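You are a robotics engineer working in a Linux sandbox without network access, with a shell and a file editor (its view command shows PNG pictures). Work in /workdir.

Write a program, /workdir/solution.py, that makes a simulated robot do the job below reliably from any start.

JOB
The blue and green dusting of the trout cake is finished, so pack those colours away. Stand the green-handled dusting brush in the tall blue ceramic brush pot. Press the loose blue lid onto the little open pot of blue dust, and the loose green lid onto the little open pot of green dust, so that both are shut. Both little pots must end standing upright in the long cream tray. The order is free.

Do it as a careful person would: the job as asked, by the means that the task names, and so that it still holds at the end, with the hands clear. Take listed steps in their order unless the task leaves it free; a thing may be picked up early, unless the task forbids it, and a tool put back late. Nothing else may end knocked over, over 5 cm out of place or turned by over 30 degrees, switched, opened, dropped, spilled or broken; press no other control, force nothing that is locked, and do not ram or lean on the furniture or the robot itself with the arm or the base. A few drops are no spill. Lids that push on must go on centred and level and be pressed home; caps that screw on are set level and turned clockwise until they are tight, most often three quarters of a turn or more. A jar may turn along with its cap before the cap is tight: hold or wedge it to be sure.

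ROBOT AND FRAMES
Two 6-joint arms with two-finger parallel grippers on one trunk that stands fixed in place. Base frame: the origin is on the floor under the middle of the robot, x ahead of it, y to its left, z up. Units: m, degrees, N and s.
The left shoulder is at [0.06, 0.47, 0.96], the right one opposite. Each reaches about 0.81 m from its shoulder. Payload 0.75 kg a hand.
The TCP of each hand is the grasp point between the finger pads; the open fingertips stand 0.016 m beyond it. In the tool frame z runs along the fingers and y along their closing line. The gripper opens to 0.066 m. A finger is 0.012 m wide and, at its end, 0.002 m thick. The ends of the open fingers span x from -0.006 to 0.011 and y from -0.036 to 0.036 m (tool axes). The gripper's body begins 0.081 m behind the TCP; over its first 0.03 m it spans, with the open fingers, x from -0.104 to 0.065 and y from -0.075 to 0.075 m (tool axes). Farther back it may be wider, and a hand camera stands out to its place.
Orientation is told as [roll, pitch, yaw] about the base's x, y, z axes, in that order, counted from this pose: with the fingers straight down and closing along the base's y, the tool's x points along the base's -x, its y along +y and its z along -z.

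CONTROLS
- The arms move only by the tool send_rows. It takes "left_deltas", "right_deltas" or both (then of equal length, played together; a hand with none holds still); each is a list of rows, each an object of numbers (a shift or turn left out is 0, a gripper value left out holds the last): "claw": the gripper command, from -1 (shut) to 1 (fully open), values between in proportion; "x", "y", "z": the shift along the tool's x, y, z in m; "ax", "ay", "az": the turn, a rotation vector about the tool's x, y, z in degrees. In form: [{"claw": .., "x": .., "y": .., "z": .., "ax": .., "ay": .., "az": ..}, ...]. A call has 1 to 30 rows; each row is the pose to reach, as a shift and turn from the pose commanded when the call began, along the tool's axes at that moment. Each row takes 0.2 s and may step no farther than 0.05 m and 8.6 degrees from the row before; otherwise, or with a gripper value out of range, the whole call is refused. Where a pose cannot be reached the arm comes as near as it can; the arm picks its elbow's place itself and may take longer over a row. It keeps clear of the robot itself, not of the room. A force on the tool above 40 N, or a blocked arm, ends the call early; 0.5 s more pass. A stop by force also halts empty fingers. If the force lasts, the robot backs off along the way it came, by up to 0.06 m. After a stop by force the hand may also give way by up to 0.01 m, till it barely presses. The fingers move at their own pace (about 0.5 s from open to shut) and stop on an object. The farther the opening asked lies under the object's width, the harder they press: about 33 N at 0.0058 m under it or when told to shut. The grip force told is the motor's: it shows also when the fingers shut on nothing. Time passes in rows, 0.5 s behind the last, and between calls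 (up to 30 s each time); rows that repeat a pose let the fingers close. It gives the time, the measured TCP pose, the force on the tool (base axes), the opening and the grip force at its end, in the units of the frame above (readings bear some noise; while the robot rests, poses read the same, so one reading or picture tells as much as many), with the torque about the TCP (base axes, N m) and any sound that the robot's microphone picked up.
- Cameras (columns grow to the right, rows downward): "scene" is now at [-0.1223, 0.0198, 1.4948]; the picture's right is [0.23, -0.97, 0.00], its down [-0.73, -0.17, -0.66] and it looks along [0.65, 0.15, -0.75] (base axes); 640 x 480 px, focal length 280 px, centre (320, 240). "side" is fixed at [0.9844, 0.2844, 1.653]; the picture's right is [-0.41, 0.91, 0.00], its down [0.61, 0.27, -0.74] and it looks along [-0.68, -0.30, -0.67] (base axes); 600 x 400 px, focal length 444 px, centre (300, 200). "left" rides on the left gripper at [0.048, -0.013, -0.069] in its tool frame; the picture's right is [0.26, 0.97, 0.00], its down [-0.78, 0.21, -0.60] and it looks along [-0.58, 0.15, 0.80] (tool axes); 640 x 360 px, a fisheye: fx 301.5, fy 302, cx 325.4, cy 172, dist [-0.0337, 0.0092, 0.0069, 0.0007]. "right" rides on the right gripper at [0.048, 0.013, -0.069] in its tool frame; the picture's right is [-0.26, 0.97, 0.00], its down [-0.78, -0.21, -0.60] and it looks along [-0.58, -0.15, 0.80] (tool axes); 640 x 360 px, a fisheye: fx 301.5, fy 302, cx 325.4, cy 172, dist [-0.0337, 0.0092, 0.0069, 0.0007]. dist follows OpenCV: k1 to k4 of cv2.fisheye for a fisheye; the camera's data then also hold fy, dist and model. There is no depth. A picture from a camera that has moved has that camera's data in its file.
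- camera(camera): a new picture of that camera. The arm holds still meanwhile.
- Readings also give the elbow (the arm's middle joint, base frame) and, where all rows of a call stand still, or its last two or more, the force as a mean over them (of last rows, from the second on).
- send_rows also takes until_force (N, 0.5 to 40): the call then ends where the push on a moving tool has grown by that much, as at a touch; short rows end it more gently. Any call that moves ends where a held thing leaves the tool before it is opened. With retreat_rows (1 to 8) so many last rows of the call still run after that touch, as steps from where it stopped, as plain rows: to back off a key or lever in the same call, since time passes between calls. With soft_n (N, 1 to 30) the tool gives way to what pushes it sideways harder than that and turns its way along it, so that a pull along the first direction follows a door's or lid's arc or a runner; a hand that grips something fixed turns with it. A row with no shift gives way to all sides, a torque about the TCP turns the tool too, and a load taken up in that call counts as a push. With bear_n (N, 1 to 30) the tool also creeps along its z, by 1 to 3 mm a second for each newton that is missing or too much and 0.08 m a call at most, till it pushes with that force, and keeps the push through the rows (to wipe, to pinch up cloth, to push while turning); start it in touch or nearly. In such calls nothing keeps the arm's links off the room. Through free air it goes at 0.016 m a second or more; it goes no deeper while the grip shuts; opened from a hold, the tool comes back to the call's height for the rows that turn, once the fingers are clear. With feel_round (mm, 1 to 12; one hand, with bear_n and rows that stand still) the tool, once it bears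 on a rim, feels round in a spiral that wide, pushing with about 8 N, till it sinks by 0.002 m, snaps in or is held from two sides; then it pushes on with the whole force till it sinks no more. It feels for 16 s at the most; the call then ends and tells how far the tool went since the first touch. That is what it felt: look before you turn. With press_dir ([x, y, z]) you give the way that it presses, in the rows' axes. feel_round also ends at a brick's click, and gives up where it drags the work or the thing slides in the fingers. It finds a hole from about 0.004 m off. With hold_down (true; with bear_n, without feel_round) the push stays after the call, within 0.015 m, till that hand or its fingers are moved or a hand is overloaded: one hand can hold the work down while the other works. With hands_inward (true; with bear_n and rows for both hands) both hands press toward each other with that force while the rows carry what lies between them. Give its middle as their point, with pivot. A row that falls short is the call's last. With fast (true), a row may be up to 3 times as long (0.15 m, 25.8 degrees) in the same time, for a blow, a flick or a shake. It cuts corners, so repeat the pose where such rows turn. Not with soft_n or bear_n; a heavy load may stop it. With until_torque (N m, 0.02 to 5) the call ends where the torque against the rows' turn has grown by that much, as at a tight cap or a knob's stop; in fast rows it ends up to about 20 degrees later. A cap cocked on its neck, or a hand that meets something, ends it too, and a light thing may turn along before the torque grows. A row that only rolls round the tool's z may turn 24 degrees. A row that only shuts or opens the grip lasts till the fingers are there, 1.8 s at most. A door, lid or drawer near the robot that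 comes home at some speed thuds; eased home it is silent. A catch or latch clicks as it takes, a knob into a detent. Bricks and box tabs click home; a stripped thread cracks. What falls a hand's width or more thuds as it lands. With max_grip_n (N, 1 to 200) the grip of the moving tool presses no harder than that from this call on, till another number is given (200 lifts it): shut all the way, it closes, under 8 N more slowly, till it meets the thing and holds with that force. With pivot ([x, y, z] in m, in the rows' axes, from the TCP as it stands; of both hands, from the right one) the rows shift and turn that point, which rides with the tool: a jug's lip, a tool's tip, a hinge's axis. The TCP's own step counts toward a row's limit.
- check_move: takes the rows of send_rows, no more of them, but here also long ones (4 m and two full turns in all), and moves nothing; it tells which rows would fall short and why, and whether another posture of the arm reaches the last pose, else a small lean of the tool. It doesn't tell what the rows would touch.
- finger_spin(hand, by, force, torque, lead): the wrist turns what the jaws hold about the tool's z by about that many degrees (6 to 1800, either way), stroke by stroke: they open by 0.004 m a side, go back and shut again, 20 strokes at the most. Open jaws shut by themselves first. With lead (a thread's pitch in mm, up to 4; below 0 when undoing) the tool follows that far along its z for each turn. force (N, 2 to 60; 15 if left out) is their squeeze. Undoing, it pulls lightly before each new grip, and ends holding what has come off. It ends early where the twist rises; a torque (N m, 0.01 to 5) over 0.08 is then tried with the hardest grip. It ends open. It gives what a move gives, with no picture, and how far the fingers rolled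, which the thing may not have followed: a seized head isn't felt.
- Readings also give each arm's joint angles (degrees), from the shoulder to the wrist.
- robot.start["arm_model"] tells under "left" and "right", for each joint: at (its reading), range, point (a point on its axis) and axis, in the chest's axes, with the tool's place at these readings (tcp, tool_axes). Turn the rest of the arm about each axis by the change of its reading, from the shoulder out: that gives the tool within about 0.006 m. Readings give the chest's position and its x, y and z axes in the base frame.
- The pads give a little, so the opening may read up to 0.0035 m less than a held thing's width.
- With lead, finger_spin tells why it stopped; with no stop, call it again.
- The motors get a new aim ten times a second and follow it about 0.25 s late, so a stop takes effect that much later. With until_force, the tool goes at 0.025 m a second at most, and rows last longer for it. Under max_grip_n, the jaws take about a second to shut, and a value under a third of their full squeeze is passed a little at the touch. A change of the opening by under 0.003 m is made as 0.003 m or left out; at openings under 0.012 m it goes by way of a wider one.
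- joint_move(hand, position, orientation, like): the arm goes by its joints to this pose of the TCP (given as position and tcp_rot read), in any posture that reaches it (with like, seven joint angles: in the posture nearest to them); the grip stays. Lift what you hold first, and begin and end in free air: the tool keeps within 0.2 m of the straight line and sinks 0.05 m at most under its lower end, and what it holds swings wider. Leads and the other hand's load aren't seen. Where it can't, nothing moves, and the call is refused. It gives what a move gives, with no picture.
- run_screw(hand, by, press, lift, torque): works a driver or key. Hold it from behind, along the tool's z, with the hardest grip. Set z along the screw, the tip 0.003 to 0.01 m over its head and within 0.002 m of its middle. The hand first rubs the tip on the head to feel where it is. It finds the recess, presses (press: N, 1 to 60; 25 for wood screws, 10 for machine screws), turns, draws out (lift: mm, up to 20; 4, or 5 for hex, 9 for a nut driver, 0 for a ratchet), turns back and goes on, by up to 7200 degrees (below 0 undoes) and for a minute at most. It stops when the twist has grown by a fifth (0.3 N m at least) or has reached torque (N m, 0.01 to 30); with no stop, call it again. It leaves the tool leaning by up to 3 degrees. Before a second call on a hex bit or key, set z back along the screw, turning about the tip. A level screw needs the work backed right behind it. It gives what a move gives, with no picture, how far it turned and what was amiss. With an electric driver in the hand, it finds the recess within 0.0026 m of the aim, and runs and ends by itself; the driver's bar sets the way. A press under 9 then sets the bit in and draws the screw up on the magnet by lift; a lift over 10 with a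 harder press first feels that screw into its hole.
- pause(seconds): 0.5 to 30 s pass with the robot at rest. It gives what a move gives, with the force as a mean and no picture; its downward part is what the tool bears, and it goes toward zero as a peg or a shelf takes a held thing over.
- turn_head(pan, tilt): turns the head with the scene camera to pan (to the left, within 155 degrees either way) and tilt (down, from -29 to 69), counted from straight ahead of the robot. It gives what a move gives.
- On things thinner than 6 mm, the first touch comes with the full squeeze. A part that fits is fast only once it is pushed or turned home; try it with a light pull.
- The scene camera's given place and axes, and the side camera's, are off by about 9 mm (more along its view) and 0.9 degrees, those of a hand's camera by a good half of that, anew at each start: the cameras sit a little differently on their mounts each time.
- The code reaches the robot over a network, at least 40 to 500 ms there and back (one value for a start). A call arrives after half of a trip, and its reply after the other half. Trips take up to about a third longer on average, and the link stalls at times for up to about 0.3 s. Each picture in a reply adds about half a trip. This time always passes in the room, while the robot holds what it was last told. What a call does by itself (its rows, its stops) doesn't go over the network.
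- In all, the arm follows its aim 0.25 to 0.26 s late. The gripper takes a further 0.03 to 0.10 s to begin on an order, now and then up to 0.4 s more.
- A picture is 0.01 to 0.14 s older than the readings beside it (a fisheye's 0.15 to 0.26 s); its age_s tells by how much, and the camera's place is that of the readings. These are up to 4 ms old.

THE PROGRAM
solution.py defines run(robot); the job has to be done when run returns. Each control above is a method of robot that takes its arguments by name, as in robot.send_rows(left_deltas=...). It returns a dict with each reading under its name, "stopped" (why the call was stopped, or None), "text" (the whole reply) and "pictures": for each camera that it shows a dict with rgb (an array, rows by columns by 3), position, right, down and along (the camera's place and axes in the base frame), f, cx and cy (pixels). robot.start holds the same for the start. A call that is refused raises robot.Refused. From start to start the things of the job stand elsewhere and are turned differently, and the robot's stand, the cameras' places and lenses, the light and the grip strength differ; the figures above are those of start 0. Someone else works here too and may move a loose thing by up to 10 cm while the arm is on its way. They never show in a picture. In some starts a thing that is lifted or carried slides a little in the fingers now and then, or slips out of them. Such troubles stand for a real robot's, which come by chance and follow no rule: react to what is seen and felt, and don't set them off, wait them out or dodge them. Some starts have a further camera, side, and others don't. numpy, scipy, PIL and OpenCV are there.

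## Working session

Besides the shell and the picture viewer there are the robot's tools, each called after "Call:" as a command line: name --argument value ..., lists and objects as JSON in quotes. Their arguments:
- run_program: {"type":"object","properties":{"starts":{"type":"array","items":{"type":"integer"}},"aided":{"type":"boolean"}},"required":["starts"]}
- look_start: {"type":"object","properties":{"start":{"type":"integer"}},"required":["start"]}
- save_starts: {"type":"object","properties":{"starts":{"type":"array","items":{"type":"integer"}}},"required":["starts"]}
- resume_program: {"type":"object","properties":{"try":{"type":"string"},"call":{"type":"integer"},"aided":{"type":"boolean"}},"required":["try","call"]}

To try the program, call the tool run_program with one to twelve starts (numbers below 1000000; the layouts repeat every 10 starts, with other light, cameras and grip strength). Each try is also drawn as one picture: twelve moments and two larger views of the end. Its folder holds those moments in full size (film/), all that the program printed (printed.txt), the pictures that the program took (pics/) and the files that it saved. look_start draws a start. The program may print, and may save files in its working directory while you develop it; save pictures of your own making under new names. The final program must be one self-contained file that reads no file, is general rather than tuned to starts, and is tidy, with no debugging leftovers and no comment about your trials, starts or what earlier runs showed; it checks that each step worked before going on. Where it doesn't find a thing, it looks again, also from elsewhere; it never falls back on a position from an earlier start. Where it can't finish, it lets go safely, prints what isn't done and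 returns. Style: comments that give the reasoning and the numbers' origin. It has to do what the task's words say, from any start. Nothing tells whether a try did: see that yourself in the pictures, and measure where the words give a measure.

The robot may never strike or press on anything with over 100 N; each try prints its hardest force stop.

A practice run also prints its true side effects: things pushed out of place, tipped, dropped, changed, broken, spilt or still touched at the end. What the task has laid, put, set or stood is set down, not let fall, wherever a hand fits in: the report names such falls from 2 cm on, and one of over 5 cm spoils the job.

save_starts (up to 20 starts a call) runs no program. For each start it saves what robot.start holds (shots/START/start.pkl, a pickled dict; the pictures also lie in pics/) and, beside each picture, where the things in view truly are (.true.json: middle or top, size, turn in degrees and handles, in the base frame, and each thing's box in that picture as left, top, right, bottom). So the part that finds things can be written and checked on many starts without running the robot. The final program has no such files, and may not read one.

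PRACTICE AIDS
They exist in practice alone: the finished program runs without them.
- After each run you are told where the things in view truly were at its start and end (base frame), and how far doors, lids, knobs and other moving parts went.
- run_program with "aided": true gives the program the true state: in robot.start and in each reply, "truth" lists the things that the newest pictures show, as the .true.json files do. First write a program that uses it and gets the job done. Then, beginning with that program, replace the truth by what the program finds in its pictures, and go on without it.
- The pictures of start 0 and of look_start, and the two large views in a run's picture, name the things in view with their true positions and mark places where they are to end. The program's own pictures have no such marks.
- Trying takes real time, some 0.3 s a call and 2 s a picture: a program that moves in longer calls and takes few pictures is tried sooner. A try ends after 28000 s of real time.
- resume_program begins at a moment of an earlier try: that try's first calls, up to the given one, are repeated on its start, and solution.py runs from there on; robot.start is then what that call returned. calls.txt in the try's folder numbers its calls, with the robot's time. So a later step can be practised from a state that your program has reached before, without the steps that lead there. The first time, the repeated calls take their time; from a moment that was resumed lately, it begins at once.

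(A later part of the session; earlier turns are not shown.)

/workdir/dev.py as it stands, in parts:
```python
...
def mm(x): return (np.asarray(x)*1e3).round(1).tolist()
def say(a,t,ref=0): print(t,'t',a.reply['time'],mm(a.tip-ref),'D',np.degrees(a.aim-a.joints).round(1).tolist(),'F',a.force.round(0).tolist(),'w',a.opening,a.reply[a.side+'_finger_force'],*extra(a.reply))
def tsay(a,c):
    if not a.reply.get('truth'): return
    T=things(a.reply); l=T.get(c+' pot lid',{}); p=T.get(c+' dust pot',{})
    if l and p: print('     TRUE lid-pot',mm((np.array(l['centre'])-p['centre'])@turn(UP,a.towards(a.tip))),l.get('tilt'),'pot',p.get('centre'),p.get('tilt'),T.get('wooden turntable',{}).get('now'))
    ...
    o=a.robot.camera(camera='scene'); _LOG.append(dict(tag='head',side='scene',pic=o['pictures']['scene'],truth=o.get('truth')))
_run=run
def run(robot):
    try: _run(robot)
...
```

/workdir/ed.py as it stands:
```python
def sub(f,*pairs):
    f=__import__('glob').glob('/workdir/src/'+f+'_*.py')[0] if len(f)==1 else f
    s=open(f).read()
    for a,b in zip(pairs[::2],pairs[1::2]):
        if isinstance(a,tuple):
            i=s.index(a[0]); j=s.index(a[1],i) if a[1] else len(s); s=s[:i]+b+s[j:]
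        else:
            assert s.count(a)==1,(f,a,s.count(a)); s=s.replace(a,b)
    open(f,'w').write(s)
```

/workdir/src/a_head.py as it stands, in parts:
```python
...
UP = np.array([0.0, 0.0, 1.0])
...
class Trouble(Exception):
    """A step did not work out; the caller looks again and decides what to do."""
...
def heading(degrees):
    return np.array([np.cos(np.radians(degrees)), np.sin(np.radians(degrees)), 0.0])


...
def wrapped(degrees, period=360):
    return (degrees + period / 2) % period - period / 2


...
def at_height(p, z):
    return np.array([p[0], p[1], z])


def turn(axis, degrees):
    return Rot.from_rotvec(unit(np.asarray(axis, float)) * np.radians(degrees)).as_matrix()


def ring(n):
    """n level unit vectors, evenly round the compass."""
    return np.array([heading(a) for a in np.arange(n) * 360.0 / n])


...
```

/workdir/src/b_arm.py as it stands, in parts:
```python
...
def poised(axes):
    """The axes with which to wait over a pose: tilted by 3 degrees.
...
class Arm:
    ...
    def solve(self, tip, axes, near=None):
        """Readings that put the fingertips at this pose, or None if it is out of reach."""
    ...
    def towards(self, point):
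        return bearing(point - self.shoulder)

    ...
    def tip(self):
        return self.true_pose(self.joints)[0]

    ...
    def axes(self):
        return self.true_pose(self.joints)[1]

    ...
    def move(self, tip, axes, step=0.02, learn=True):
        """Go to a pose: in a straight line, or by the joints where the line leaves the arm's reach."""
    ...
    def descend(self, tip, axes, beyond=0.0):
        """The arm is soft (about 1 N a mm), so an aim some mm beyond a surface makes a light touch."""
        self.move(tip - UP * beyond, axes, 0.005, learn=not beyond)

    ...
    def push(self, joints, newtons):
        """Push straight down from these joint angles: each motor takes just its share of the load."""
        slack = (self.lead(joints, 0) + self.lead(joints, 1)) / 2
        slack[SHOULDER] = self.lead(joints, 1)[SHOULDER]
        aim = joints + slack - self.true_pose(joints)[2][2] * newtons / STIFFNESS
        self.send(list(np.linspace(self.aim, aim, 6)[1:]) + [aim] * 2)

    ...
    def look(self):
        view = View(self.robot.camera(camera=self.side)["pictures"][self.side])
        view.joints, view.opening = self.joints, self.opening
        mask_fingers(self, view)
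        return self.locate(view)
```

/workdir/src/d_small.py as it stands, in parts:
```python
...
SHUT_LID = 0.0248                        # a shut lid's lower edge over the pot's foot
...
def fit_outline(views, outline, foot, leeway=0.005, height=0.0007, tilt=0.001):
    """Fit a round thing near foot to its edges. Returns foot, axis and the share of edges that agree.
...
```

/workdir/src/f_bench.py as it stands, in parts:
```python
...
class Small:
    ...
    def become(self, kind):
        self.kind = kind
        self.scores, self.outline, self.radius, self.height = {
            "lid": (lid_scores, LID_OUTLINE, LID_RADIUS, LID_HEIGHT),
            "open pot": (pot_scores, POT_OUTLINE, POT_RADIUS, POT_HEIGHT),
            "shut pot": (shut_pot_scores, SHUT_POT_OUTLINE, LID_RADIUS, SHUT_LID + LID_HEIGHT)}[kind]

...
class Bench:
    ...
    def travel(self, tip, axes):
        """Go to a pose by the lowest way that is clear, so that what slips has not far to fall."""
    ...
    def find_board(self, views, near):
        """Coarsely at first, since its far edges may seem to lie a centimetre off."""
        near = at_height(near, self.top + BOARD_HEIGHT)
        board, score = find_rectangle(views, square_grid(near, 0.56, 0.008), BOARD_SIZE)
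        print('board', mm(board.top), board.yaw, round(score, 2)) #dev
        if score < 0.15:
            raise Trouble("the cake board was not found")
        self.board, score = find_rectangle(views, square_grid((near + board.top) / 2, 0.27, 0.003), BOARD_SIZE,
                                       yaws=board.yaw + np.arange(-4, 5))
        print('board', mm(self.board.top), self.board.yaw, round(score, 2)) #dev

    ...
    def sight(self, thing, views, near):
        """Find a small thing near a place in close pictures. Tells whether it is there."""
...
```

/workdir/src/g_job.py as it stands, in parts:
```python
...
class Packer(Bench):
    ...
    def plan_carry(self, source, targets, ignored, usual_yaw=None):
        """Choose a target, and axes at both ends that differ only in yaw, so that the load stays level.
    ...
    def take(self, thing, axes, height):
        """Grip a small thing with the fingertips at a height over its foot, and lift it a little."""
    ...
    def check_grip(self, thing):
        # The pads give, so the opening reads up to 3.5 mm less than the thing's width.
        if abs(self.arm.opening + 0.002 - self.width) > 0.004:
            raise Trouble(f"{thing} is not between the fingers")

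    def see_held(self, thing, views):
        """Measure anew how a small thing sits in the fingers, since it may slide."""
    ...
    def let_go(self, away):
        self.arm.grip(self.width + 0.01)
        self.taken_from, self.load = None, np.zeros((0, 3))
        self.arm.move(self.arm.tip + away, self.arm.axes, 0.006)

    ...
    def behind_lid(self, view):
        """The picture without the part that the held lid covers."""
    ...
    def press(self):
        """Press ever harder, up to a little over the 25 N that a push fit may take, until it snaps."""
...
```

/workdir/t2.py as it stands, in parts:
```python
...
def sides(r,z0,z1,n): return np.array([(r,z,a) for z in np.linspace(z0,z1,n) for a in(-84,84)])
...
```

```bash
cd /workdir && cat src/g_job.py
```

```text
# ---------------------------------------------------------------------------- the job

AJAR = 0.043        # 4.5 mm of play on each side of a lid
POT_GRIP = 0.019    # the fingertips' height over a shut pot's foot: the lid then lies well inside the pads
BRUSH_GRIP = 0.125  # from the handle's tip: where the brush balances, and still 30 mm over the jar's rim
BRUSH_AJAR = 0.034


class Packer(Bench):
    """The steps of the job. Each looks first, checks its result, and raises Trouble if that is wrong."""

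    taken_from = None  # the pose in which the hand took what it holds

    # Choosing grasps

    def ease(self, tip, yaw, lean, ignored):
        """How good a pose is for an open hand: its clearance, up to an ample 10 mm; -1 if out of reach."""
        axes = hand_axes(yaw, lean)
        room = self.clearance([(tip, axes)], AJAR, ignored)[0]
        if room < -0.005 or self.arm.solve(tip + UP * 0.03, axes) is None:
            return -1
        return min(room, 0.01)

    def plan_carry(self, source, targets, ignored, usual_yaw=None):
        """Choose a target, and axes at both ends that differ only in yaw, so that the load stays level.

        targets are pairs of a place and its merit. A pose counts 1 mm of clearance less
        for each 10 degrees of lean, and for each 20 degrees that it is turned from the usual.
        """
        def best_yaw(tip, lean, usual=None):
            usual, strictness = (self.arm.towards(tip), 5e-5) if usual is None else (usual, 2e-4)
            return max((self.ease(tip, usual + aside, lean, ignored) - strictness * abs(aside), usual + aside)
                       for aside in range(-70, 71, 10))

        plans = []
        for lean in range(10, 50, 3):
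            start, start_yaw = best_yaw(source, lean, usual_yaw)
            for number, (target, merit) in enumerate(targets if start > -0.5 else []):
                end, end_yaw = best_yaw(target, lean)
                plans.append((start + end + merit - 1e-4 * lean, number, start_yaw, end_yaw, lean, start, end))
        if not plans or max(plans)[0] < -0.5:
            raise Trouble(f"the {self.arm.side} hand has no room or reach for {ignored[0]}")
        _, number, start_yaw, end_yaw, lean, *_ = max(plans)
        print('plan', np.round(max(plans), 4).tolist(), mm(targets[number][0])) #dev
        return targets[number][0], hand_axes(start_yaw, lean), hand_axes(end_yaw, lean)

    # Taking and putting

    def take(self, thing, axes, height):
        """Grip a small thing with the fingertips at a height over its foot, and lift it a little."""
        arm = self.arm
        arm.grip(AJAR)
        self.travel(thing.foot + UP * (thing.height + 0.02), poised(axes))
        foot, _, share = fit_outline([arm.look()], thing.outline, thing.foot, height=0.0002)
        print('take', thing, mm(foot - thing.foot), round(share, 2), 'view', len(_LOG) - 1) #dev
        if share < 0.3 or apart(foot, thing.foot) > 0.003:
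            raise Trouble(f"{thing} is not where it was")
        (arm.descend if height else arm.touch_down)(thing.foot + UP * height, axes)
        say(arm, 'down', thing.foot) #dev
        self.close_on(thing, 2 * LID_RADIUS)
        foot, _, share = fit_outline([arm.look()], thing.outline, thing.foot, height=0.0002)
        self.held = (foot - arm.tip) @ arm.axes
        print('held', mm(self.held), round(share, 2), 'view', len(_LOG) - 1) #dev
        self.load = self.held + ring(8) * thing.radius @ arm.axes
        thing.seen = False
        arm.move(arm.tip + UP * 0.015, arm.axes, 0.005)

    def close_on(self, thing, width):
        self.arm.grip(0)
        say(self.arm, 'grip', self.arm.tip) #dev
        self.taken_from, self.width = (self.arm.tip, self.arm.axes), width
        self.check_grip(thing)

    def check_grip(self, thing):
        # The pads give, so the opening reads up to 3.5 mm less than the thing's width.
        if abs(self.arm.opening + 0.002 - self.width) > 0.004:
            raise Trouble(f"{thing} is not between the fingers")

    def see_held(self, thing, views):
        """Measure anew how a small thing sits in the fingers, since it may slide."""
        arm = self.arm
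        self.check_grip(thing)
        foot, axis, share = fit_outline([arm.carried(view) for view in views], thing.outline,
                                        arm.tip + arm.axes @ self.held, 0.004, 0.0005, 0.05)
        self.held = (foot - arm.tip) @ arm.axes
        print('held', mm(self.held), axis.round(3), round(share, 2), 'view', views[0].n) #dev
        return share

    def let_go(self, away):
        self.arm.grip(self.width + 0.01)
        self.taken_from, self.load = None, np.zeros((0, 3))
        self.arm.move(self.arm.tip + away, self.arm.axes, 0.006)

    def recover(self):
        """After trouble: put back what the hand still holds, and get clear."""
        arm = self.arm
        try:
            if self.taken_from and arm.opening > 0.003:
                tip, axes = self.taken_from
                if np.linalg.norm(arm.tip - tip) > 0.005:
                    self.travel(tip + UP * 0.02, axes)
                    arm.descend(tip, axes)
                self.let_go(UP * 0.02)
        except Trouble as trouble:
            print(f"While putting back: {trouble}.")
            arm.grip(AJAR)
        self.taken_from, self.load = None, np.zeros((0, 3))
        arm.follow(arm.swing(arm.joints, arm.raised(arm.joints, max(self.top + 0.15 - arm.tip[2], 0)), 0.01), False)
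        arm.set_aim()
        arm.grip(OPEN)

    # Lids

    def behind_lid(self, view):
        """The picture without the part that the held lid covers."""
        view = copy.copy(view)
        view.clear = view.clear.copy()
        rim = self.arm.tip + self.arm.axes @ self.held + ring(24) * (LID_RADIUS + 0.0012)
        pixels = view.project(np.r_[rim, rim + UP * LID_HEIGHT])
        cv2.fillConvexPoly(view.clear, cv2.convexHull(np.round(pixels).astype(np.int32)), 0)
        return view

    def shut(self, colour):
        arm, lid, pot = self.arm, self.lids[colour], self.pots[colour]
        arm.grip(OPEN)
        self.locate(pot)
        self.locate(lid)
        # The trout lies along its board, so fingers that close that way stay off its fins.
        facing = arm.towards(lid.foot)
        _, at_lid, at_pot = self.plan_carry(lid.foot + UP * 0.01, [(pot.foot + UP * SHUT_LID, 0)], [lid],
                                            facing + wrapped(self.board.yaw + 90 - facing, 180))
        self.take(lid, at_lid, 0)
        touch = self.taken_from[0][2] - lid.foot[2] #dev
        # The lid hides what lies straight ahead of the camera, so look past it on both sides.
        views, past = [], []
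        for side in (-1, 1):
            self.travel(pot.foot + UP * 0.01 - at_pot @ [0, 0.05 * side, 0.06], at_pot)
            views.append(arm.look())
            past.append(self.behind_lid(views[-1]))
        self.see_held(lid, views)
        if not self.sight(pot, past, pot.foot):
            raise Trouble(f"{pot} is not where it was")
        self.seat(lid, pot, at_pot)
        self.press()
        self.let_go(UP * 0.025)
        if not arm.snapped:
            raise Trouble(f"{lid} did not snap home")
        pot.become("shut pot")

    def seat(self, lid, pot, axes):
        """Lower the lid until it drops over the rim, which it does within 1.3 mm of the middle."""
        arm = self.arm
        arm.snapped = False
        for nudge in np.r_[np.zeros((2, 3)), ring(6) * 0.0014] @ turn(UP, -arm.towards(pot.foot)):
            self.travel(pot.foot + UP * 0.046 - axes @ self.held + nudge, poised(axes))
            view = arm.look()
            self.see_held(lid, [view])
            foot, _, share = fit_outline([self.behind_lid(view)], pot.outline, pot.foot, 0.008, 0.0002)
            print('over', mm((foot - pot.foot) @ turn(UP, arm.towards(foot))), round(share, 2)) #dev
            if share < 0.35:
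                raise Trouble(f"{pot} is not where it was")
            pot.foot = at_height(foot, pot.foot[2])
            seated = pot.foot + UP * SHUT_LID - axes @ self.held
            arm.descend(seated + nudge, axes, 0.002)
            say(arm, 'seat', seated); tsay(arm, pot.colour) #dev
            self.check_grip(lid)
            if arm.tip[2] - seated[2] < 0.0015:
                return
            arm.move(arm.tip + UP * 0.012, axes, 0.005)
        raise Trouble(f"{lid} would not drop over the rim")

    def press(self):
        """Press ever harder, up to a little over the 25 N that a push fit may take, until it snaps."""
        joints = self.arm.joints.copy()
        for newtons in (8, 14, 20, 25, 30):
            if not self.arm.snapped:
                self.arm.push(joints, newtons)
                say(self.arm, f'press {newtons}', self.arm.true_pose(joints)[0]) #dev
        self.arm.push(joints, 2)

    # Into the tray

    def tray_places(self, pot):
        """A few well-spread places for the fingertips, with the room round the pot as their merit."""
        places = square_grid(np.zeros(3), 0.1, 0.004).reshape(-1, 3) @ self.tray.axes.T
        places = at_height(self.tray.top, self.top + TRAY_FLOOR + POT_GRIP) + places
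        rooms = np.minimum(-self.tray.beside(places) - 0.007, self.board.beside(places) - 0.005) - LID_RADIUS
        places, rooms = places[rooms > 0.002], rooms[rooms > 0.002].clip(0, 0.015)
        other, = (other for other in self.pots.values() if other is not pot)
        if self.in_tray(other):
            rooms = np.minimum(rooms, apart(places, other.foot) - 2 * LID_RADIUS - 0.005)
        elif len(places):
            # Leave as good a place for the other pot, with a gap for a finger between them.
            gaps = apart(places[:, None], places) - 2 * LID_RADIUS - 0.012
            rooms = np.minimum(rooms, np.minimum(gaps, rooms).max(1))
        merits, chosen = 2 * rooms - 0.05 * apart(places, self.arm.shoulder), []
        for number in np.argsort(-merits):
            if rooms[number] > 0 and all(apart(places[number], place) > 0.018 for place, _ in chosen):
                chosen.append((places[number], merits[number]))
        return chosen[:8]

    def in_tray(self, pot):
        return self.tray.beside(pot.foot) < -POT_RADIUS and pot.foot[2] < self.top + TRAY_HEIGHT

    def stow(self, colour):
        arm, pot = self.arm, self.pots[colour]
        arm.grip(OPEN)
        self.locate_tray()
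        self.locate(pot)
        if self.in_tray(pot):
            return
        place, at_pot, at_tray = self.plan_carry(pot.foot + UP * POT_GRIP, self.tray_places(pot), [pot])
        self.take(pot, at_pot, POT_GRIP)
        self.see_held(pot, [arm.look()])
        pot.foot = place - UP * POT_GRIP
        self.travel(pot.foot + UP * 0.025 - at_tray @ self.held, poised(at_tray))
        self.see_held(pot, [arm.look()])
        arm.touch_down(pot.foot - at_tray @ self.held, at_tray)
        say(arm, 'set', pot.foot - at_tray @ self.held); tsay(arm, pot.colour) #dev
        self.let_go(UP * 0.025)
        arm.grip(OPEN)
        self.locate(pot)
        if not self.in_tray(pot):
            raise Trouble(f"{pot} is not in the tray")

    # The brush

    def locate_brush(self, views):
        near = self.jar.top
        for half in (0.1, 0.2, 0.35):
            end, yaw, score = find_brush(views, at_height(near, self.top + HANDLE_HEIGHT), 0.4, [self.board, self.jar])
            print('brush', mm(end), yaw, round(score, 2)) #dev
            if score > 0.4:
                near = end + heading(yaw) * BRUSH_LENGTH / 2
            views = self.overview(at_height(near, self.top), half)
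            end, yaw, score = find_brush(views, at_height(near, self.top + HANDLE_HEIGHT), 0.22, [self.board, self.jar])
            print('brush', mm(end), yaw, round(score, 2), 'view', views[0].n) #dev
            if score > 0.6:
                return end, yaw
        raise Trouble("the brush was not found")

    def plan_brush(self, grip, bristles):
        """Axes for the grasp, and the hand's poses over the jar and in it, counted from the jar's rim.

        The fingers lean towards the handle's tip, and the other way once the brush stands, so the
        hand needs to lie level at neither end. The brush goes in slanting, as it will come to rest.
        """
        arm, plans = self.arm, []
        for way, lean, slant, yaw in itertools.product((1, -1), (22, 30, 38), (12, 20), range(0, 360, 15)):
            grasp, standing = hand_axes(bristles + 90 + 90 * way, way * lean), hand_axes(yaw, way * (lean + slant - 90))
            shaft = standing @ grasp.T @ heading(bristles)
            over = UP * 0.015 + shaft * BRUSH_GRIP
            inside = UP * (JAR_FLOOR - JAR_HEIGHT) + shaft * BRUSH_GRIP - at_height(shaft, 0) * JAR_HEIGHT / 2
            poses = [(grip + UP * 0.02, grasp), (self.jar.top + over, standing), (self.jar.top + inside, standing)]
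            joints = [arm.solve(*pose) for pose in poses]
            if all(angles is not None for angles in joints):
                room = self.clearance(poses, 0.02).clip(None, 0.015).sum()
                plans.append((room + 0.005 * way - 0.002 * abs(joints[1] - joints[0]).max() - 3e-4 * abs(lean - 30),
                              grasp, standing, over, inside))
        if not plans:
            raise Trouble(f"the {arm.side} arm can't reach from the brush to its pot")
        return max(plans, key=lambda plan: plan[0])[1:]

    def brush_in_jar(self, views):
        """Whether a green streak shows in the jar's mouth."""
        grid = square_grid(self.jar.top, 0.06, 0.001)
        areas = []
        for view in views:
            green = ndimage.white_tophat(tint(sample(view.log, view.project(grid)), "green"), 21)
            areas.append(((green > 0.15) & view.sees(grid) & (self.jar.beside(grid) < 0)).sum())
        print('in jar', areas, 'view', views[0].n) #dev
        return sorted(areas)[-2] > 40

    def stand_brush(self):
        arm = self.arm
        arm.grip(OPEN)
        views = self.locate_jar()
        if self.brush_in_jar(views):
            return
        end, bristles = self.locate_brush(views + self.survey_views)
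        grip = at_height(end, self.top) + heading(bristles) * BRUSH_GRIP
        grasp, standing, over, inside = self.plan_brush(grip, bristles)
        arm.grip(BRUSH_AJAR)
        self.travel(grip + UP * 0.03, grasp)
        arm.look() #dev
        arm.touch_down(grip, grasp)
        say(arm, 'down', grip) #dev
        self.close_on("the brush", 0.009)
        self.load = (end + heading(bristles) * np.linspace(0, BRUSH_LENGTH, 12)[:, None] - arm.tip) @ arm.axes
        arm.move(grip + UP * 0.02, grasp, 0.005)
        self.check_grip("the brush")
        arm.look(); bsay(arm) #dev
        self.travel(self.jar.top + over, standing)
        self.check_grip("the brush")
        arm.look(); headshot(arm); bsay(arm) #dev
        arm.move(self.jar.top + inside, standing, 0.008, learn=False)
        say(arm, 'in', self.jar.top + inside); bsay(arm) #dev
        self.width = 0.03
        self.let_go(-standing[:, 2] * 0.06)
        self.brush_up = True
        if not self.brush_in_jar(self.locate_jar()):
            raise Trouble("the brush is not in its pot")


def park(arm):
    """Draw the hand back over its shoulder, out of the head's view and clear of the bench."""
    arm.set_aim()
    arm.move(arm.shoulder + [0.24, 0, 0.2], hand_axes(0, 0), 0.035)


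def glance(robot):
    """Roughly where the little pots and the brush pot are, from the head's camera."""
    views = []
    for pan in (0, 35, -35):
        robot.turn_head(pan=pan, tilt=45)
        picture = robot.camera(camera="scene")["pictures"]["scene"]
        views.append(View(picture))
        _LOG.append(dict(tag='head', side='scene', pic=picture)) #dev
    reach = square_grid(np.array([0.0, 0.0, TOP_GUESS]), 1.1, 0.006).reshape(-1, 3)
    reach = reach[abs(reach[:, 0] - 0.53) < 0.3]
    jar, q = search(jar_scores, views, None, reach)
    print('head jar', mm(jar), round(q, 2)) #dev
    reach = reach[apart(reach, jar) > 0.12] + UP * BOARD_HEIGHT
    blue, q = search(pot_scores, views, "blue", reach)
    print('head blue', mm(blue), round(q, 2)) #dev
    green, q = search(pot_scores, views, "green", reach[apart(reach, blue) < 0.2])
    print('head green', mm(green), round(q, 2)) #dev
    robot.turn_head(pan=float(bearing(blue + jar)), tilt=45)
    return (blue + green) / 2, jar


def run(robot):
    arms = [Arm(robot, side) for side in ("left", "right")]
    for arm in arms:
        park(arm)
    spot, jar = glance(robot)
    arm = min(arms, key=lambda arm: max(apart(spot, arm.shoulder), apart(jar, arm.shoulder)))
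    packer = Packer(arm, spot, jar)
    for step, *args in ((packer.shut, "green"), (packer.stow, "green"), (packer.shut, "blue"), (packer.stow, "blue"),
                        (packer.stand_brush,)):
        for _ in range(2):
            try:
                print('==', step.__name__, *args, arm.reply['time'])
                step(*args)
                break
            except Trouble as trouble:
                print("TROUBLE", trouble)
                packer.recover()
    park(arm)
```

```bash
cd /workdir && ls runs | tail -5; cut -c1-220 runs/018_start0/printed.txt | head -130
```

```text
015_start8
015_start9
016_start0
017_start0
018_start0
head jar [408.0, 24.0, 900.0] 0.4
head blue [636.0, 192.0, 948.0] 0.72
head green [594.0, 276.0, 948.0] 0.79
top 0.8987655123228887 left [ 0.  -0.1  0.2  5.7 -0.6  2.   0.1 -0.1] [-1.8  0.7 -8.9 -0.2  0.1 -0.6]
board [631.0, 402.0, 946.8] 112.5 0.56
board [629.0, 405.0, 946.8] 112.5 0.49
jar [367.0, 10.0, 898.8] 0.71 view 6
tray [504.0, 144.0, 912.8] 93.5 0.53 view 6
  spot the blue open pot 0.2 [607.0, 170.0, 946.8] 0.82
  spot the green open pot 0.2 [575.0, 256.0, 946.8] 0.81
  spot the blue lid 0.2 [633.0, 216.0, 946.8] 0.88
  spot the green lid 0.2 [525.0, 290.0, 946.8] 0.97
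== shut green 63.1
  spot the green open pot 0.03 [579.0, 256.0, 946.8] 0.77
  fit the green open pot [576.7, 257.0, 947.9] 0.97 view 21
  spot the green lid 0.03 [527.0, 292.0, 946.8] 0.99
  fit the green lid [527.0, 291.3, 946.1] 0.97 view 24
plan [0.0149, 0.0, 22.5, -22.3987, 13.0, 0.0091, 0.007] [576.7, 257.0, 972.7]
take the green lid [0.4, 0.2, -0.0] 0.88 view 27
   touch [-0.9, -0.6, 0.1] 1.0
   touch [-0.2, -1.0, 0.1] 2.8
down t 104.2 [-0.2, -1.0, 0.1] D [-0.3, -0.1, 0.1, 0.2, -0.4, -0.4] F [5.0, -3.0, 10.0] w 0.0428 0.2
grip t 105.6 [0.0, 0.0, 0.0] D [-0.1, -0.1, 0.1, 0.2, -0.2, -0.2] F [2.0, -2.0, 9.0] w 0.0326 33.4
held [-1.5, 0.1, 0.3] 0.6 view 28
held [-0.7, -0.3, 0.5] [ 0.004 -0.021  1.   ] 0.56 view 29
  spot the green open pot 0.03 [584.7, 259.0, 946.8] 0.74
  fit the green open pot [580.4, 256.8, 947.0] 0.96 view 29
held [-0.0, -0.7, 0.6] [-0.001  0.     1.   ] 0.57 view 31
over [-0.1, -0.1, -0.0] 0.93
seat t 118.3 [0.9, -0.1, 1.9] D [-0.1, 0.2, -0.4, 0.2, 0.3, -0.2] F [-8.0, 3.0, 3.0] w 0.0324 33.1
     TRUE lid-pot [0.0, 0.0, 14.0] 4 pot [0.588, 0.278, 0.962] 1 1.7
held [-0.4, -0.6, 0.7] [0.004 0.004 1.   ] 0.67 view 32
over [2.7, 0.8, -0.0] 0.93
seat t 124.5 [0.8, -0.9, 2.6] D [-0.1, -0.1, -0.4, -0.0, 0.1, -0.2] F [-19.0, 8.0, -3.0] w 0.0324 33.0
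     TRUE lid-pot [1.9, 0.8, 15.0] 7 pot [0.589, 0.277, 0.962] 4 1.7
held [2.8, -1.0, -0.2] [-0.032  0.006  0.999] 0.46 view 33
over [2.4, 0.4, -0.0] 1.0
seat t 130.6 [1.9, -0.4, 3.2] D [-0.1, -0.1, -0.4, 0.2, -0.0, -0.3] F [-23.0, 10.0, -4.0] w 0.0322 32.7
     TRUE lid-pot [5.9, 1.3, 16.0] 7 pot [0.592, 0.277, 0.961] 0 2.2
held [-1.0, -0.5, 1.1] [ 0.05  -0.006  0.999] 0.67 view 34
over [1.7, 0.7, -0.0] 0.85
seat t 136.7 [1.3, -0.1, 2.1] D [-0.2, 0.2, -0.1, 0.2, -0.0, -0.3] F [-8.0, 3.0, 4.0] w 0.0326 33.6
     TRUE lid-pot [0.9, 0.4, 14.0] 6 pot [0.594, 0.277, 0.963] 5 2.4
held [3.8, -1.1, -0.3] [ 0.023 -0.     1.   ] 0.42 view 35
over [2.5, 1.2, -0.0] 0.97
seat t 142.8 [0.6, 1.5, 3.5] D [-0.1, 0.1, -0.8, 0.3, 0.4, -0.4] F [-18.0, 7.0, -2.0] w 0.0322 32.8
     TRUE lid-pot [3.3, 2.4, 17.0] 1 pot [0.598, 0.277, 0.961] 0 4.0
held [5.9, -5.1, -1.0] [-0.011  0.003  1.   ] 0.33 view 36
over [2.9, 1.0, -0.0] 1.0
seat t 148.9 [-0.5, -0.3, 3.6] D [-0.2, -0.1, -0.3, 0.1, 0.0, -0.4] F [-25.0, 9.0, -5.0] w 0.032 33.0
     TRUE lid-pot [6.2, 3.5, 17.0] 1 pot [0.601, 0.278, 0.961] 0 4.8
TROUBLE [0.6   0.258 0.988] is out of the left arm's reach
== shut green 163.9
  spot the green open pot 0.03 [595.1, 255.8, 946.8] 0.76
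  fit the green open pot [587.8, 258.7, 947.3] 0.95 view 37
  spot the green lid 0.03 [529.0, 291.3, 946.8] 1.0
  fit the green lid [529.9, 291.3, 945.9] 0.94 view 40
plan [0.0146, 0.0, 22.5, -21.812, 13.0, 0.0089, 0.007] [587.8, 258.7, 972.1]
take the green lid [0.2, 0.2, -0.0] 0.85 view 43
   touch [-0.3, 0.2, 0.3] 1.0
   touch [-0.3, 0.2, 0.3] 2.8
down t 193.0 [-0.3, 0.2, 0.3] D [-0.3, -0.0, 0.1, 0.4, -0.5, -0.4] F [-1.0, -0.0, 8.0] w 0.043 0.2
grip t 194.4 [0.0, 0.0, 0.0] D [-0.2, -0.1, 0.2, 0.2, -0.1, 0.0] F [1.0, -1.0, 9.0] w 0.032 33.3
held [-0.5, -0.1, 0.6] 0.52 view 44
held [-0.5, -0.2, 0.7] [0.009 0.007 1.   ] 0.64 view 45
  spot the green open pot 0.03 [589.8, 260.7, 946.8] 0.77
  fit the green open pot [591.3, 258.9, 946.6] 0.95 view 45
held [0.6, -0.6, 0.6] [ 0.047 -0.008  0.999] 0.65 view 47
over [-0.2, 0.1, -0.0] 0.93
seat t 207.2 [0.7, 0.8, 2.3] D [-0.1, 0.3, -0.4, 0.2, 0.2, -0.3] F [-4.0, 1.0, 6.0] w 0.032 33.0
     TRUE lid-pot [1.9, 0.7, 17.0] 0 pot [0.596, 0.281, 0.961] 0 4.2
held [0.6, -0.5, 0.8] [ 0.044 -0.007  0.999] 0.6 view 48
over [0.5, -0.1, -0.0] 0.93
seat t 213.3 [0.7, 0.1, -0.3] D [-0.1, 0.1, -0.2, 0.2, 0.1, -0.3] F [-16.0, 6.0, -0.0] w 0.032 32.9
     TRUE lid-pot [0.4, -0.9, 15.0] 2 pot [0.599, 0.281, 0.961] 1 4.5
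press 8 t 215.3 [0.7, 0.2, -0.4] D [-0.0, 0.5, 0.3, 0.1, 0.1, -0.0] F [-2.0, 1.0, 10.0] w 0.032 33.2
press 14 t 217.3 [0.4, 0.4, -1.5] D [0.0, 1.3, 0.4, 0.1, 0.3, -0.0] F [5.0, -2.0, 17.0] w 0.032 32.3 heard: snap
== stow green 223.0
board [632.0, 408.0, 946.8] 117.5 0.42
board [631.0, 411.0, 946.8] 117.5 0.36
tray [501.0, 144.0, 912.8] 94.5 0.61 view 49
  spot the green shut pot 0.03 [593.6, 258.8, 946.8] 0.75
  fit the green shut pot [595.6, 258.9, 945.8] 0.74 view 52
plan [0.0237, 0.0, -21.5064, -31.7119, 16.0, 0.01, 0.01] [479.7, 210.5, 920.8]
take the green shut pot [-1.1, 0.1, -0.0] 0.65 view 55
down t 254.6 [0.1, 0.1, 20.5] D [-0.3, -0.3, 0.0, 0.5, -0.4, -0.4] F [3.0, -2.0, 7.0] w 0.043 0.1
grip t 256.4 [0.0, 0.0, 0.0] D [-0.3, -0.4, -0.1, 0.5, -0.2, -0.4] F [1.0, -1.0, 5.0] w 0.0322 32.6
held [5.0, -0.1, 18.7] 0.77 view 56
held [4.6, 0.0, 18.8] [-0.04   0.008  0.999] 0.81 view 57
held [3.4, -0.7, 19.2] [ 0.035 -0.006  0.999] 0.54 view 58
   touch [-0.2, -0.2, 0.1] 1.0
   touch [-0.2, -0.2, -0.2] 2.8
set t 266.8 [-0.2, -0.2, -0.2] D [-0.2, 0.1, -0.3, 0.1, -0.3, 0.2] F [-10.0, 6.0, 2.0] w 0.0322 32.5
     TRUE lid-pot [0.0, 0.0, 14.0] 0 pot [0.485, 0.23, 0.917] 0 5.0
  spot the green shut pot 0.03 [477.7, 212.5, 901.8] 0.51
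  fit the green shut pot [476.9, 211.9, 898.1] 0.55 view 59
== shut blue 280.6
  spot the blue open pot 0.03 [627.0, 172.0, 946.8] 0.87
  fit the blue open pot [632.4, 172.5, 946.7] 0.79 view 62
  spot the blue lid 0.03 [651.0, 222.0, 946.8] 0.96
  fit the blue lid [651.7, 221.9, 946.2] 0.88 view 65
plan [0.0024, 0.0, -12.5, -27.4542, 43.0, -0.0003, 0.007] [632.4, 172.5, 971.5]
take the blue lid [-0.7, 0.5, 0.0] 0.78 view 68
   touch [-0.1, -0.7, 0.9] 1.0
down t 310.0 [-0.1, -0.7, 0.9] D [-0.1, -0.2, -0.2, -0.0, -0.2, 0.1] F [-5.0, 2.0, 4.0] w 0.043 0.0
grip t 311.4 [0.0, 0.0, 0.0] D [-0.1, -0.2, -0.2, 0.0, 0.0, 0.1] F [2.0, -2.0, 6.0] w 0.032 32.8
held [-0.2, 0.3, 1.4] 0.5 view 69
held [0.4, -0.1, 1.1] [-0.043  0.045  0.998] 0.8 view 70
  spot the blue open pot 0.03 [632.4, 172.5, 946.8] 0.9
  fit the blue open pot [633.1, 172.9, 946.4] 0.89 view 70
held [2.1, -1.0, -0.2] [-0.008  0.009  1.   ] 0.63 view 72
over [-0.6, -0.2, 0.0] 0.9
seat t 323.6 [-0.6, -0.3, 3.1] D [-0.2, 0.1, -0.8, 0.0, 0.0, -0.0] F [-15.0, 7.0, 1.0] w 0.032 33.0
     TRUE lid-pot [1.8, 0.9, 17.0] 1 pot [0.641, 0.195, 0.962] 2 5.1
held [2.0, -1.3, 0.1] [-0.008  0.003  1.   ] 0.6 view 73
over [0.1, 0.2, 0.0] 0.87
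seat t 329.8 [-0.7, -0.1, 2.6] D [-0.1, 0.2, -0.5, -0.2, 0.3, -0.1] F [-15.0, 7.0, 0.0] w 0.032 32.9
     TRUE lid-pot [2.2, 2.3, 16.0] 1 pot [0.64, 0.195, 0.962] 1 5.1
held [2.1, -0.9, 0.3] [-0.006  0.004  1.   ] 0.67 view 74
over [-2.2, -0.8, -0.0] 0.57
seat t 335.9 [2.3, -0.9, 2.8] D [-0.1, -0.0, -0.1, 0.1, -0.0, 0.1] F [1.0, -2.0, 6.0] w 0.032 33.4
     TRUE lid-pot [2.2, 0.0, 17.0] 2 pot [0.641, 0.196, 0.962] 2 5.2
held [1.9, -1.1, 0.7] [-0.003  0.004  1.   ] 0.66 view 75
over [1.7, 0.7, 0.0] 0.73
seat t 342.0 [2.1, 0.4, 2.5] D [-0.1, -0.3, -0.2, 0.0, -0.3, -0.0] F [-12.0, 5.0, 1.0] w 0.032 32.9
     TRUE lid-pot [1.8, 0.9, 17.0] 1 pot [0.642, 0.196, 0.962] 1 5.4
held [1.8, -0.7, 1.1] [-0.008  0.012  1.   ] 0.66 view 76
over [0.9, 0.8, 0.0] 0.83
seat t 348.2 [0.7, 1.4, 2.3] D [-0.1, -0.1, -0.6, 0.4, 0.1, -0.4] F [-8.0, 3.0, 3.0] w 0.032 32.8
     TRUE lid-pot [0.4, 1.3, 17.0] 1 pot [0.643, 0.196, 0.962] 1 5.7
```

```bash
cd /workdir && python3 - <<'E'
from ed import sub
sub('g',
"""self.arm.solve(tip + UP * 0.03, axes) is None:""",
"""self.arm.solve(tip + UP * 0.03 + heading(yaw) * 0.012, axes) is None:""",
("        # The trout lies along its board, so fingers","    def press(self):"),
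'''        # The trout lies along the middle of its board, so there fingers that close that way stay off its fins.
        facing, along, _ = arm.towards(lid.foot), *abs((lid.foot - self.board.top) @ self.board.axes[:, :2])
        usual_yaw = facing + wrapped(self.board.yaw + 90 - facing, 180) if along < 0.13 else None
        _, at_lid, at_pot = self.plan_carry(lid.foot + UP * 0.01, [(pot.foot + UP * SHUT_LID, 0)], [lid], usual_yaw)
        self.take(lid, at_lid, 0)
        arm.snapped = False
        nudges = np.r_[np.zeros((3, 3)), ring(4) * 0.0012] @ turn(UP, 180 - arm.towards(pot.foot))
        if not any(self.seat(lid, pot, at_pot, nudge) for nudge in nudges):
            raise Trouble(f"{lid} would not drop over the rim")
        self.press()
        self.let_go(UP * 0.025)
        if not arm.snapped:
            raise Trouble(f"{lid} did not snap home")
        pot.become("shut pot")

    def seat(self, lid, pot, axes, nudge):
        """Lower the lid. Tells whether it dropped over the rim, as it does within 1.3 mm of the middle."""
        arm = self.arm
        # The lid hides what lies straight ahead of the camera, so look past it on both sides.
        views, past = [], []
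        for side in (-1, 1):
            self.travel(pot.foot + UP * 0.01 - axes @ [0, 0.05 * side, 0.06], axes)
            views.append(arm.look())
            past.append(self.behind_lid(views[-1]))
        self.see_held(lid, views)
        if not self.sight(pot, past, pot.foot):
            raise Trouble(f"{pot} is not where it was")
        self.travel(pot.foot + UP * 0.046 - axes @ self.held + nudge, poised(axes))
        foot, _, share = fit_outline([self.behind_lid(arm.look())], pot.outline, pot.foot, 0.008, 0.0002)
        print('over', mm((foot - pot.foot) @ turn(UP, arm.towards(foot))), round(share, 2), 'view', len(_LOG) - 1) #dev
        if share < 0.35:
            raise Trouble(f"{pot} is not where it was")
        pot.foot = at_height(foot, pot.foot[2])
        seated = pot.foot + UP * SHUT_LID - axes @ self.held
        arm.descend(seated + nudge, axes, 0.0002)
        say(arm, 'seat', seated); tsay(arm, pot.colour) #dev
        arm.push(arm.joints, 4)
        say(arm, f'push rise {mm(arm.tip[2] - self.taken_from[0][2])}', seated); tsay(arm, pot.colour) #dev
        self.check_grip(lid)
        if arm.tip[2] - seated[2] < 0.0018 or arm.snapped:
            return True
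        arm.move(arm.tip + UP * 0.012, axes, 0.005)
        return False

''',
"        self.see_held(pot, [arm.look()])\n        pot.foot = place","        pot.foot = place",
"""    taken_from = None  # the pose in which the hand took what it holds
""",
"""    taken_from = None  # the pose in which the hand took what it holds
    held = None        # the foot of a held lid or pot, from the fingertips in tool axes
    width = None       # of the held thing
""")
sub('f',"""BOARD_SIZE,
                                       yaws""","""BOARD_SIZE,
                                           yaws""")
sub('dev.py',"_run=run\n","""_out=open('dev.txt','w'); _print=print
def print(*a):
    _print(*a,file=_out,flush=True)
    if str(a[0])[:1].isupper(): _print(*a)
_run=run
""",
"""def say(a,t,ref=0): print(t,'t',a.reply['time'],mm(a.tip-ref),""","""def say(a,t,ref=0): print(t,'t',a.reply['time'],mm((a.tip-ref)@turn(UP,a.towards(a.tip))),""")
E
./mk
```

```text
1430 solution.py
```

Call:
run_program --starts '[20,21,22,23]' --aided true

```text
start 20: the program ran to its end; ended at 532 s after 283 calls; force stops 0; side effects: none; picture: runs/019_start20/film.png
truly, at the start (base frame, m): dusting brush middle [0.377, 0.164, 0.905], turned 2.0 degrees; brush pot middle [0.38, 0.027, 0.95], turned 89.0 degrees; blue dust pot middle [0.619, 0.192, 0.96], turned 56.0 degrees; pot tray top [0.512, 0.162, 0.901], turned -84.0 degrees; green dust pot middle [0.582, 0.278, 0.96], turned 30.0 degrees; pink dust pot middle [0.401, -0.248, 0.913], turned 109.0 degrees; green pot lid middle [0.531, 0.311, 0.949], turned 89.0 degrees; pot tray middle [0.512, 0.162, 0.905], turned -84.0 degrees; work sheet middle [0.481, -0.224, 0.898], its own corners [[0.638, -0.415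, 0.899], [0.614, -0.015, 0.899], [0.324, -0.033, 0.898], [0.348, -0.432, 0.898]], 100% lying open; mixing dish middle [0.536, -0.209, 0.905], turned 89.0 degrees; blue pot lid middle [0.641, 0.24, 0.949], turned 89.0 degrees
truly, at the end (base frame, m): dusting brush middle [0.398, 0.016, 0.996], turned -138.0 degrees; brush pot middle [0.38, 0.027, 0.95], turned 89.0 degrees; blue dust pot middle [0.499, 0.128, 0.916], turned 35.0 degrees; pot tray top [0.512, 0.162, 0.901], turned -84.0 degrees; green dust pot middle [0.494, 0.182, 0.916], turned 18.0 degrees; trout cake middle [0.618, 0.428, 0.986], turned 115.0 degrees; pink dust pot middle [0.401, -0.248, 0.913], turned 109.0 degrees; wooden turntable middle [0.583, 0.45, 0.925], turned to 0.8 degrees (shut 0.0, open 360.0); cake board middle [0.63, 0.429, 0.94], turned 115.0 degrees; work sheet middle [0.481, -0.224, 0.898], its own corners [[0.638, -0.415, 0.899], [0.614, -0.015, 0.899], [0.324, -0.033, 0.898], [0.348, -0.432, 0.898]], 100% lying open; green pot lid middle [0.494, 0.182, 0.93], turned -5.0 degrees; mixing dish middle [0.536, -0.209, 0.905], turned 89.0 degrees
truly, parts that move: wooden turntable turns from 0 (shut) to 360 (open) degrees: -0 at the start, -0 to 1.2 on the way, 0.8 at the end
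TROUBLE the left arm was stopped: stopped in row 7 (left hand): the held thing left the tool; the commanded pose is now the measured one
TROUBLE the green shut pot is not where it was

start 21: the program ran to its end; ended at 399 s after 224 calls; force stops 0; side effects: none; picture: runs/019_start21/film.png
truly, at the start (base frame, m): dusting brush middle [0.365, 0.174, 0.91], turned 9.0 degrees; brush pot middle [0.45, 0.065, 0.956], turned -174.0 degrees; blue dust pot middle [0.602, 0.23, 0.966], turned 63.0 degrees; green dust pot middle [0.556, 0.311, 0.966], turned 37.0 degrees; green pot lid middle [0.502, 0.338, 0.954], turned 96.0 degrees; pink dust pot middle [0.436, -0.232, 0.918], turned 116.0 degrees; trout cake middle [0.574, 0.463, 0.992], turned 121.0 degrees; blue pot lid middle [0.618, 0.28, 0.954], turned 96.0 degrees; wooden turntable middle [0.537, 0.482, 0.931], turned to -0.0 degrees (shut 0.0, open 360.0); cake board middle [0.586, 0.467, 0.946], turned 121.0 degrees; work sheet middle [0.513, -0.199, 0.904], its own corners [[0.691, -0.37, 0.905], [0.621, 0.023, 0.904], [0.336, -0.027, 0.904], [0.405, -0.421, 0.904]], 100% lying open; pot tray middle [0.616, 0.185, 0.911], turned 111.0 degrees
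truly, at the end (base frame, m): dusting brush middle [0.47, 0.059, 1.002], turned -119.0 degrees; brush pot middle [0.45, 0.065, 0.956], turned -174.0 degrees; blue dust pot middle [0.643, 0.161, 0.922], turned 38.0 degrees; pot tray top [0.616, 0.185, 0.907], turned 111.0 degrees; green dust pot middle [0.624, 0.111, 0.922], turned 25.0 degrees; trout cake middle [0.575, 0.465, 0.992], turned 123.0 degrees; wooden turntable middle [0.537, 0.482, 0.931], turned to 1.9 degrees (shut 0.0, open 360.0); cake board middle [0.586, 0.468, 0.946], turned 123.0 degrees; pink dust pot middle [0.436, -0.232, 0.918], turned 116.0 degrees; work sheet middle [0.513, -0.199, 0.904], its own corners [[0.691, -0.37, 0.905], [0.621, 0.023, 0.904], [0.336, -0.027, 0.904], [0.405, -0.421, 0.904]], 100% lying open
truly, parts that move: wooden turntable turns from 0 (shut) to 360 (open) degrees: -0 at the start, -0 to 2.1 on the way, 1.9 at the end

start 22: the program ran to its end; ended at 639 s after 342 calls; force stops 0; side effects: pot blue tipped; picture: runs/019_start22/film.png
truly, at the start (base frame, m): dusting brush middle [0.323, -0.557, 0.913], turned -2.0 degrees; brush pot middle [0.316, -0.694, 0.959], turned 85.0 degrees; blue dust pot middle [0.566, -0.547, 0.969], turned 52.0 degrees; pot tray top [0.549, -0.624, 0.91], turned 110.0 degrees; green dust pot middle [0.536, -0.458, 0.969], turned 26.0 degrees; teal pot lid middle [0.392, 0.378, 0.934], turned 85.0 degrees; teal dust pot middle [0.392, 0.378, 0.921], turned 85.0 degrees; white pot lid middle [0.386, 0.299, 0.934], turned 85.0 degrees; white dust pot middle [0.386, 0.299, 0.921], turned 85.0 degrees; yellow pot lid middle [0.379, 0.219, 0.934], turned 85.0 degrees; green pot lid middle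 [0.488, -0.422, 0.957], turned 85.0 degrees; trout cake middle [0.582, -0.312, 0.995], turned 110.0 degrees; yellow dust pot middle [0.379, 0.219, 0.921], turned 85.0 degrees; ramekin middle [0.578, 0.444, 0.93], turned 85.0 degrees; wooden turntable middle [0.549, -0.286, 0.934], turned to -0.0 degrees (shut 0.0, open 360.0); sponge middle [0.578, 0.313, 0.923]
truly, at the end (base frame, m): dusting brush middle [0.326, -0.677, 1.004], turned -21.0 degrees; brush pot middle [0.316, -0.695, 0.959], turned 89.0 degrees; blue dust pot middle [0.661, -0.571, 0.926], turned 107.0 degrees; pot tray top [0.549, -0.624, 0.91], turned 110.0 degrees; green dust pot middle [0.579, -0.456, 0.969], turned 41.0 degrees; teal pot lid middle [0.392, 0.378, 0.934], turned 85.0 degrees; teal dust pot middle [0.392, 0.378, 0.921], turned 85.0 degrees; white pot lid middle [0.386, 0.299, 0.934], turned 85.0 degrees; white dust pot middle [0.386, 0.299, 0.921], turned 85.0 degrees; green pot lid middle [0.579, -0.456, 0.982], turned 81.0 degrees; yellow pot lid middle [0.379, 0.219, 0.934], turned 85.0 degrees; trout cake middle [0.588, -0.303, 0.995], turned 125.0 degrees; yellow dust pot middle [0.379, 0.219, 0.921], turned 85.0 degrees; ramekin middle [0.578, 0.444, 0.93], turned 85.0 degrees; pot tray middle [0.549, -0.624, 0.914], turned 110.0 degrees; wooden turntable middle [0.549, -0.286, 0.934], turned to 14.4 degrees (shut 0.0, open 360.0)
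truly, parts that move: wooden turntable turns from 0 (shut) to 360 (open) degrees: -0 at the start, -0 to 14.4 on the way, 14.4 at the end
TROUBLE the green shut pot was not found
TROUBLE the green shut pot was not found
TROUBLE the blue open pot was not found
TROUBLE the blue open pot was not found
TROUBLE the blue open pot is not between the fingers
TROUBLE the blue open pot is not between the fingers

start 23: the program ran to its end; ended at 416 s after 222 calls; force stops 0; side effects: none; picture: runs/019_start23/film.png
truly, at the start (base frame, m): dusting brush middle [0.391, 0.134, 0.907], turned 2.0 degrees; brush pot middle [0.392, -0.004, 0.953], turned 89.0 degrees; blue dust pot middle [0.633, 0.158, 0.963], turned 56.0 degrees; pot tray top [0.563, 0.104, 0.904], turned -74.0 degrees; green dust pot middle [0.597, 0.245, 0.963], turned 30.0 degrees; pink dust pot middle [0.41, -0.279, 0.915], turned 109.0 degrees; green pot lid middle [0.547, 0.278, 0.951], turned 89.0 degrees; work sheet middle [0.49, -0.256, 0.901], its own corners [[0.644, -0.449, 0.901], [0.625, -0.049, 0.901], [0.336, -0.063, 0.901], [0.355, -0.462, 0.901]], 100% lying open; mixing dish middle [0.545, -0.242, 0.908], turned 89.0 degrees; pot tray middle [0.563, 0.104, 0.908], turned -74.0 degrees; pink pot lid middle [0.457, -0.155, 0.904], turned 89.0 degrees; trout cake middle [0.635, 0.393, 0.989], turned 114.0 degrees; blue pot lid middle [0.655, 0.206, 0.951], turned 89.0 degrees
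truly, at the end (base frame, m): dusting brush middle [0.412, -0.01, 0.998], turned -94.0 degrees; brush pot middle [0.392, -0.004, 0.953], turned 89.0 degrees; blue dust pot middle [0.534, 0.114, 0.919], turned 69.0 degrees; pot tray top [0.563, 0.104, 0.904], turned -74.0 degrees; green dust pot middle [0.551, 0.064, 0.919], turned 14.0 degrees; pink dust pot middle [0.41, -0.279, 0.915], turned 109.0 degrees; trout cake middle [0.636, 0.394, 0.989], turned 115.0 degrees; wooden turntable middle [0.6, 0.417, 0.928], turned to 1.5 degrees (shut 0.0, open 360.0); work sheet middle [0.49, -0.256, 0.901], its own corners [[0.644, -0.449, 0.901], [0.625, -0.049, 0.901], [0.336, -0.063, 0.901], [0.355, -0.462, 0.901]], 100% lying open; cake board middle [0.648, 0.396, 0.943], turned 115.0 degrees; mixing dish middle [0.545, -0.242, 0.908], turned 89.0 degrees; pink pot lid middle [0.457, -0.155, 0.904], turned 89.0 degrees
truly, parts that move: wooden turntable turns from 0 (shut) to 360 (open) degrees: -0 at the start, -0 to 2 on the way, 1.5 at the end
```

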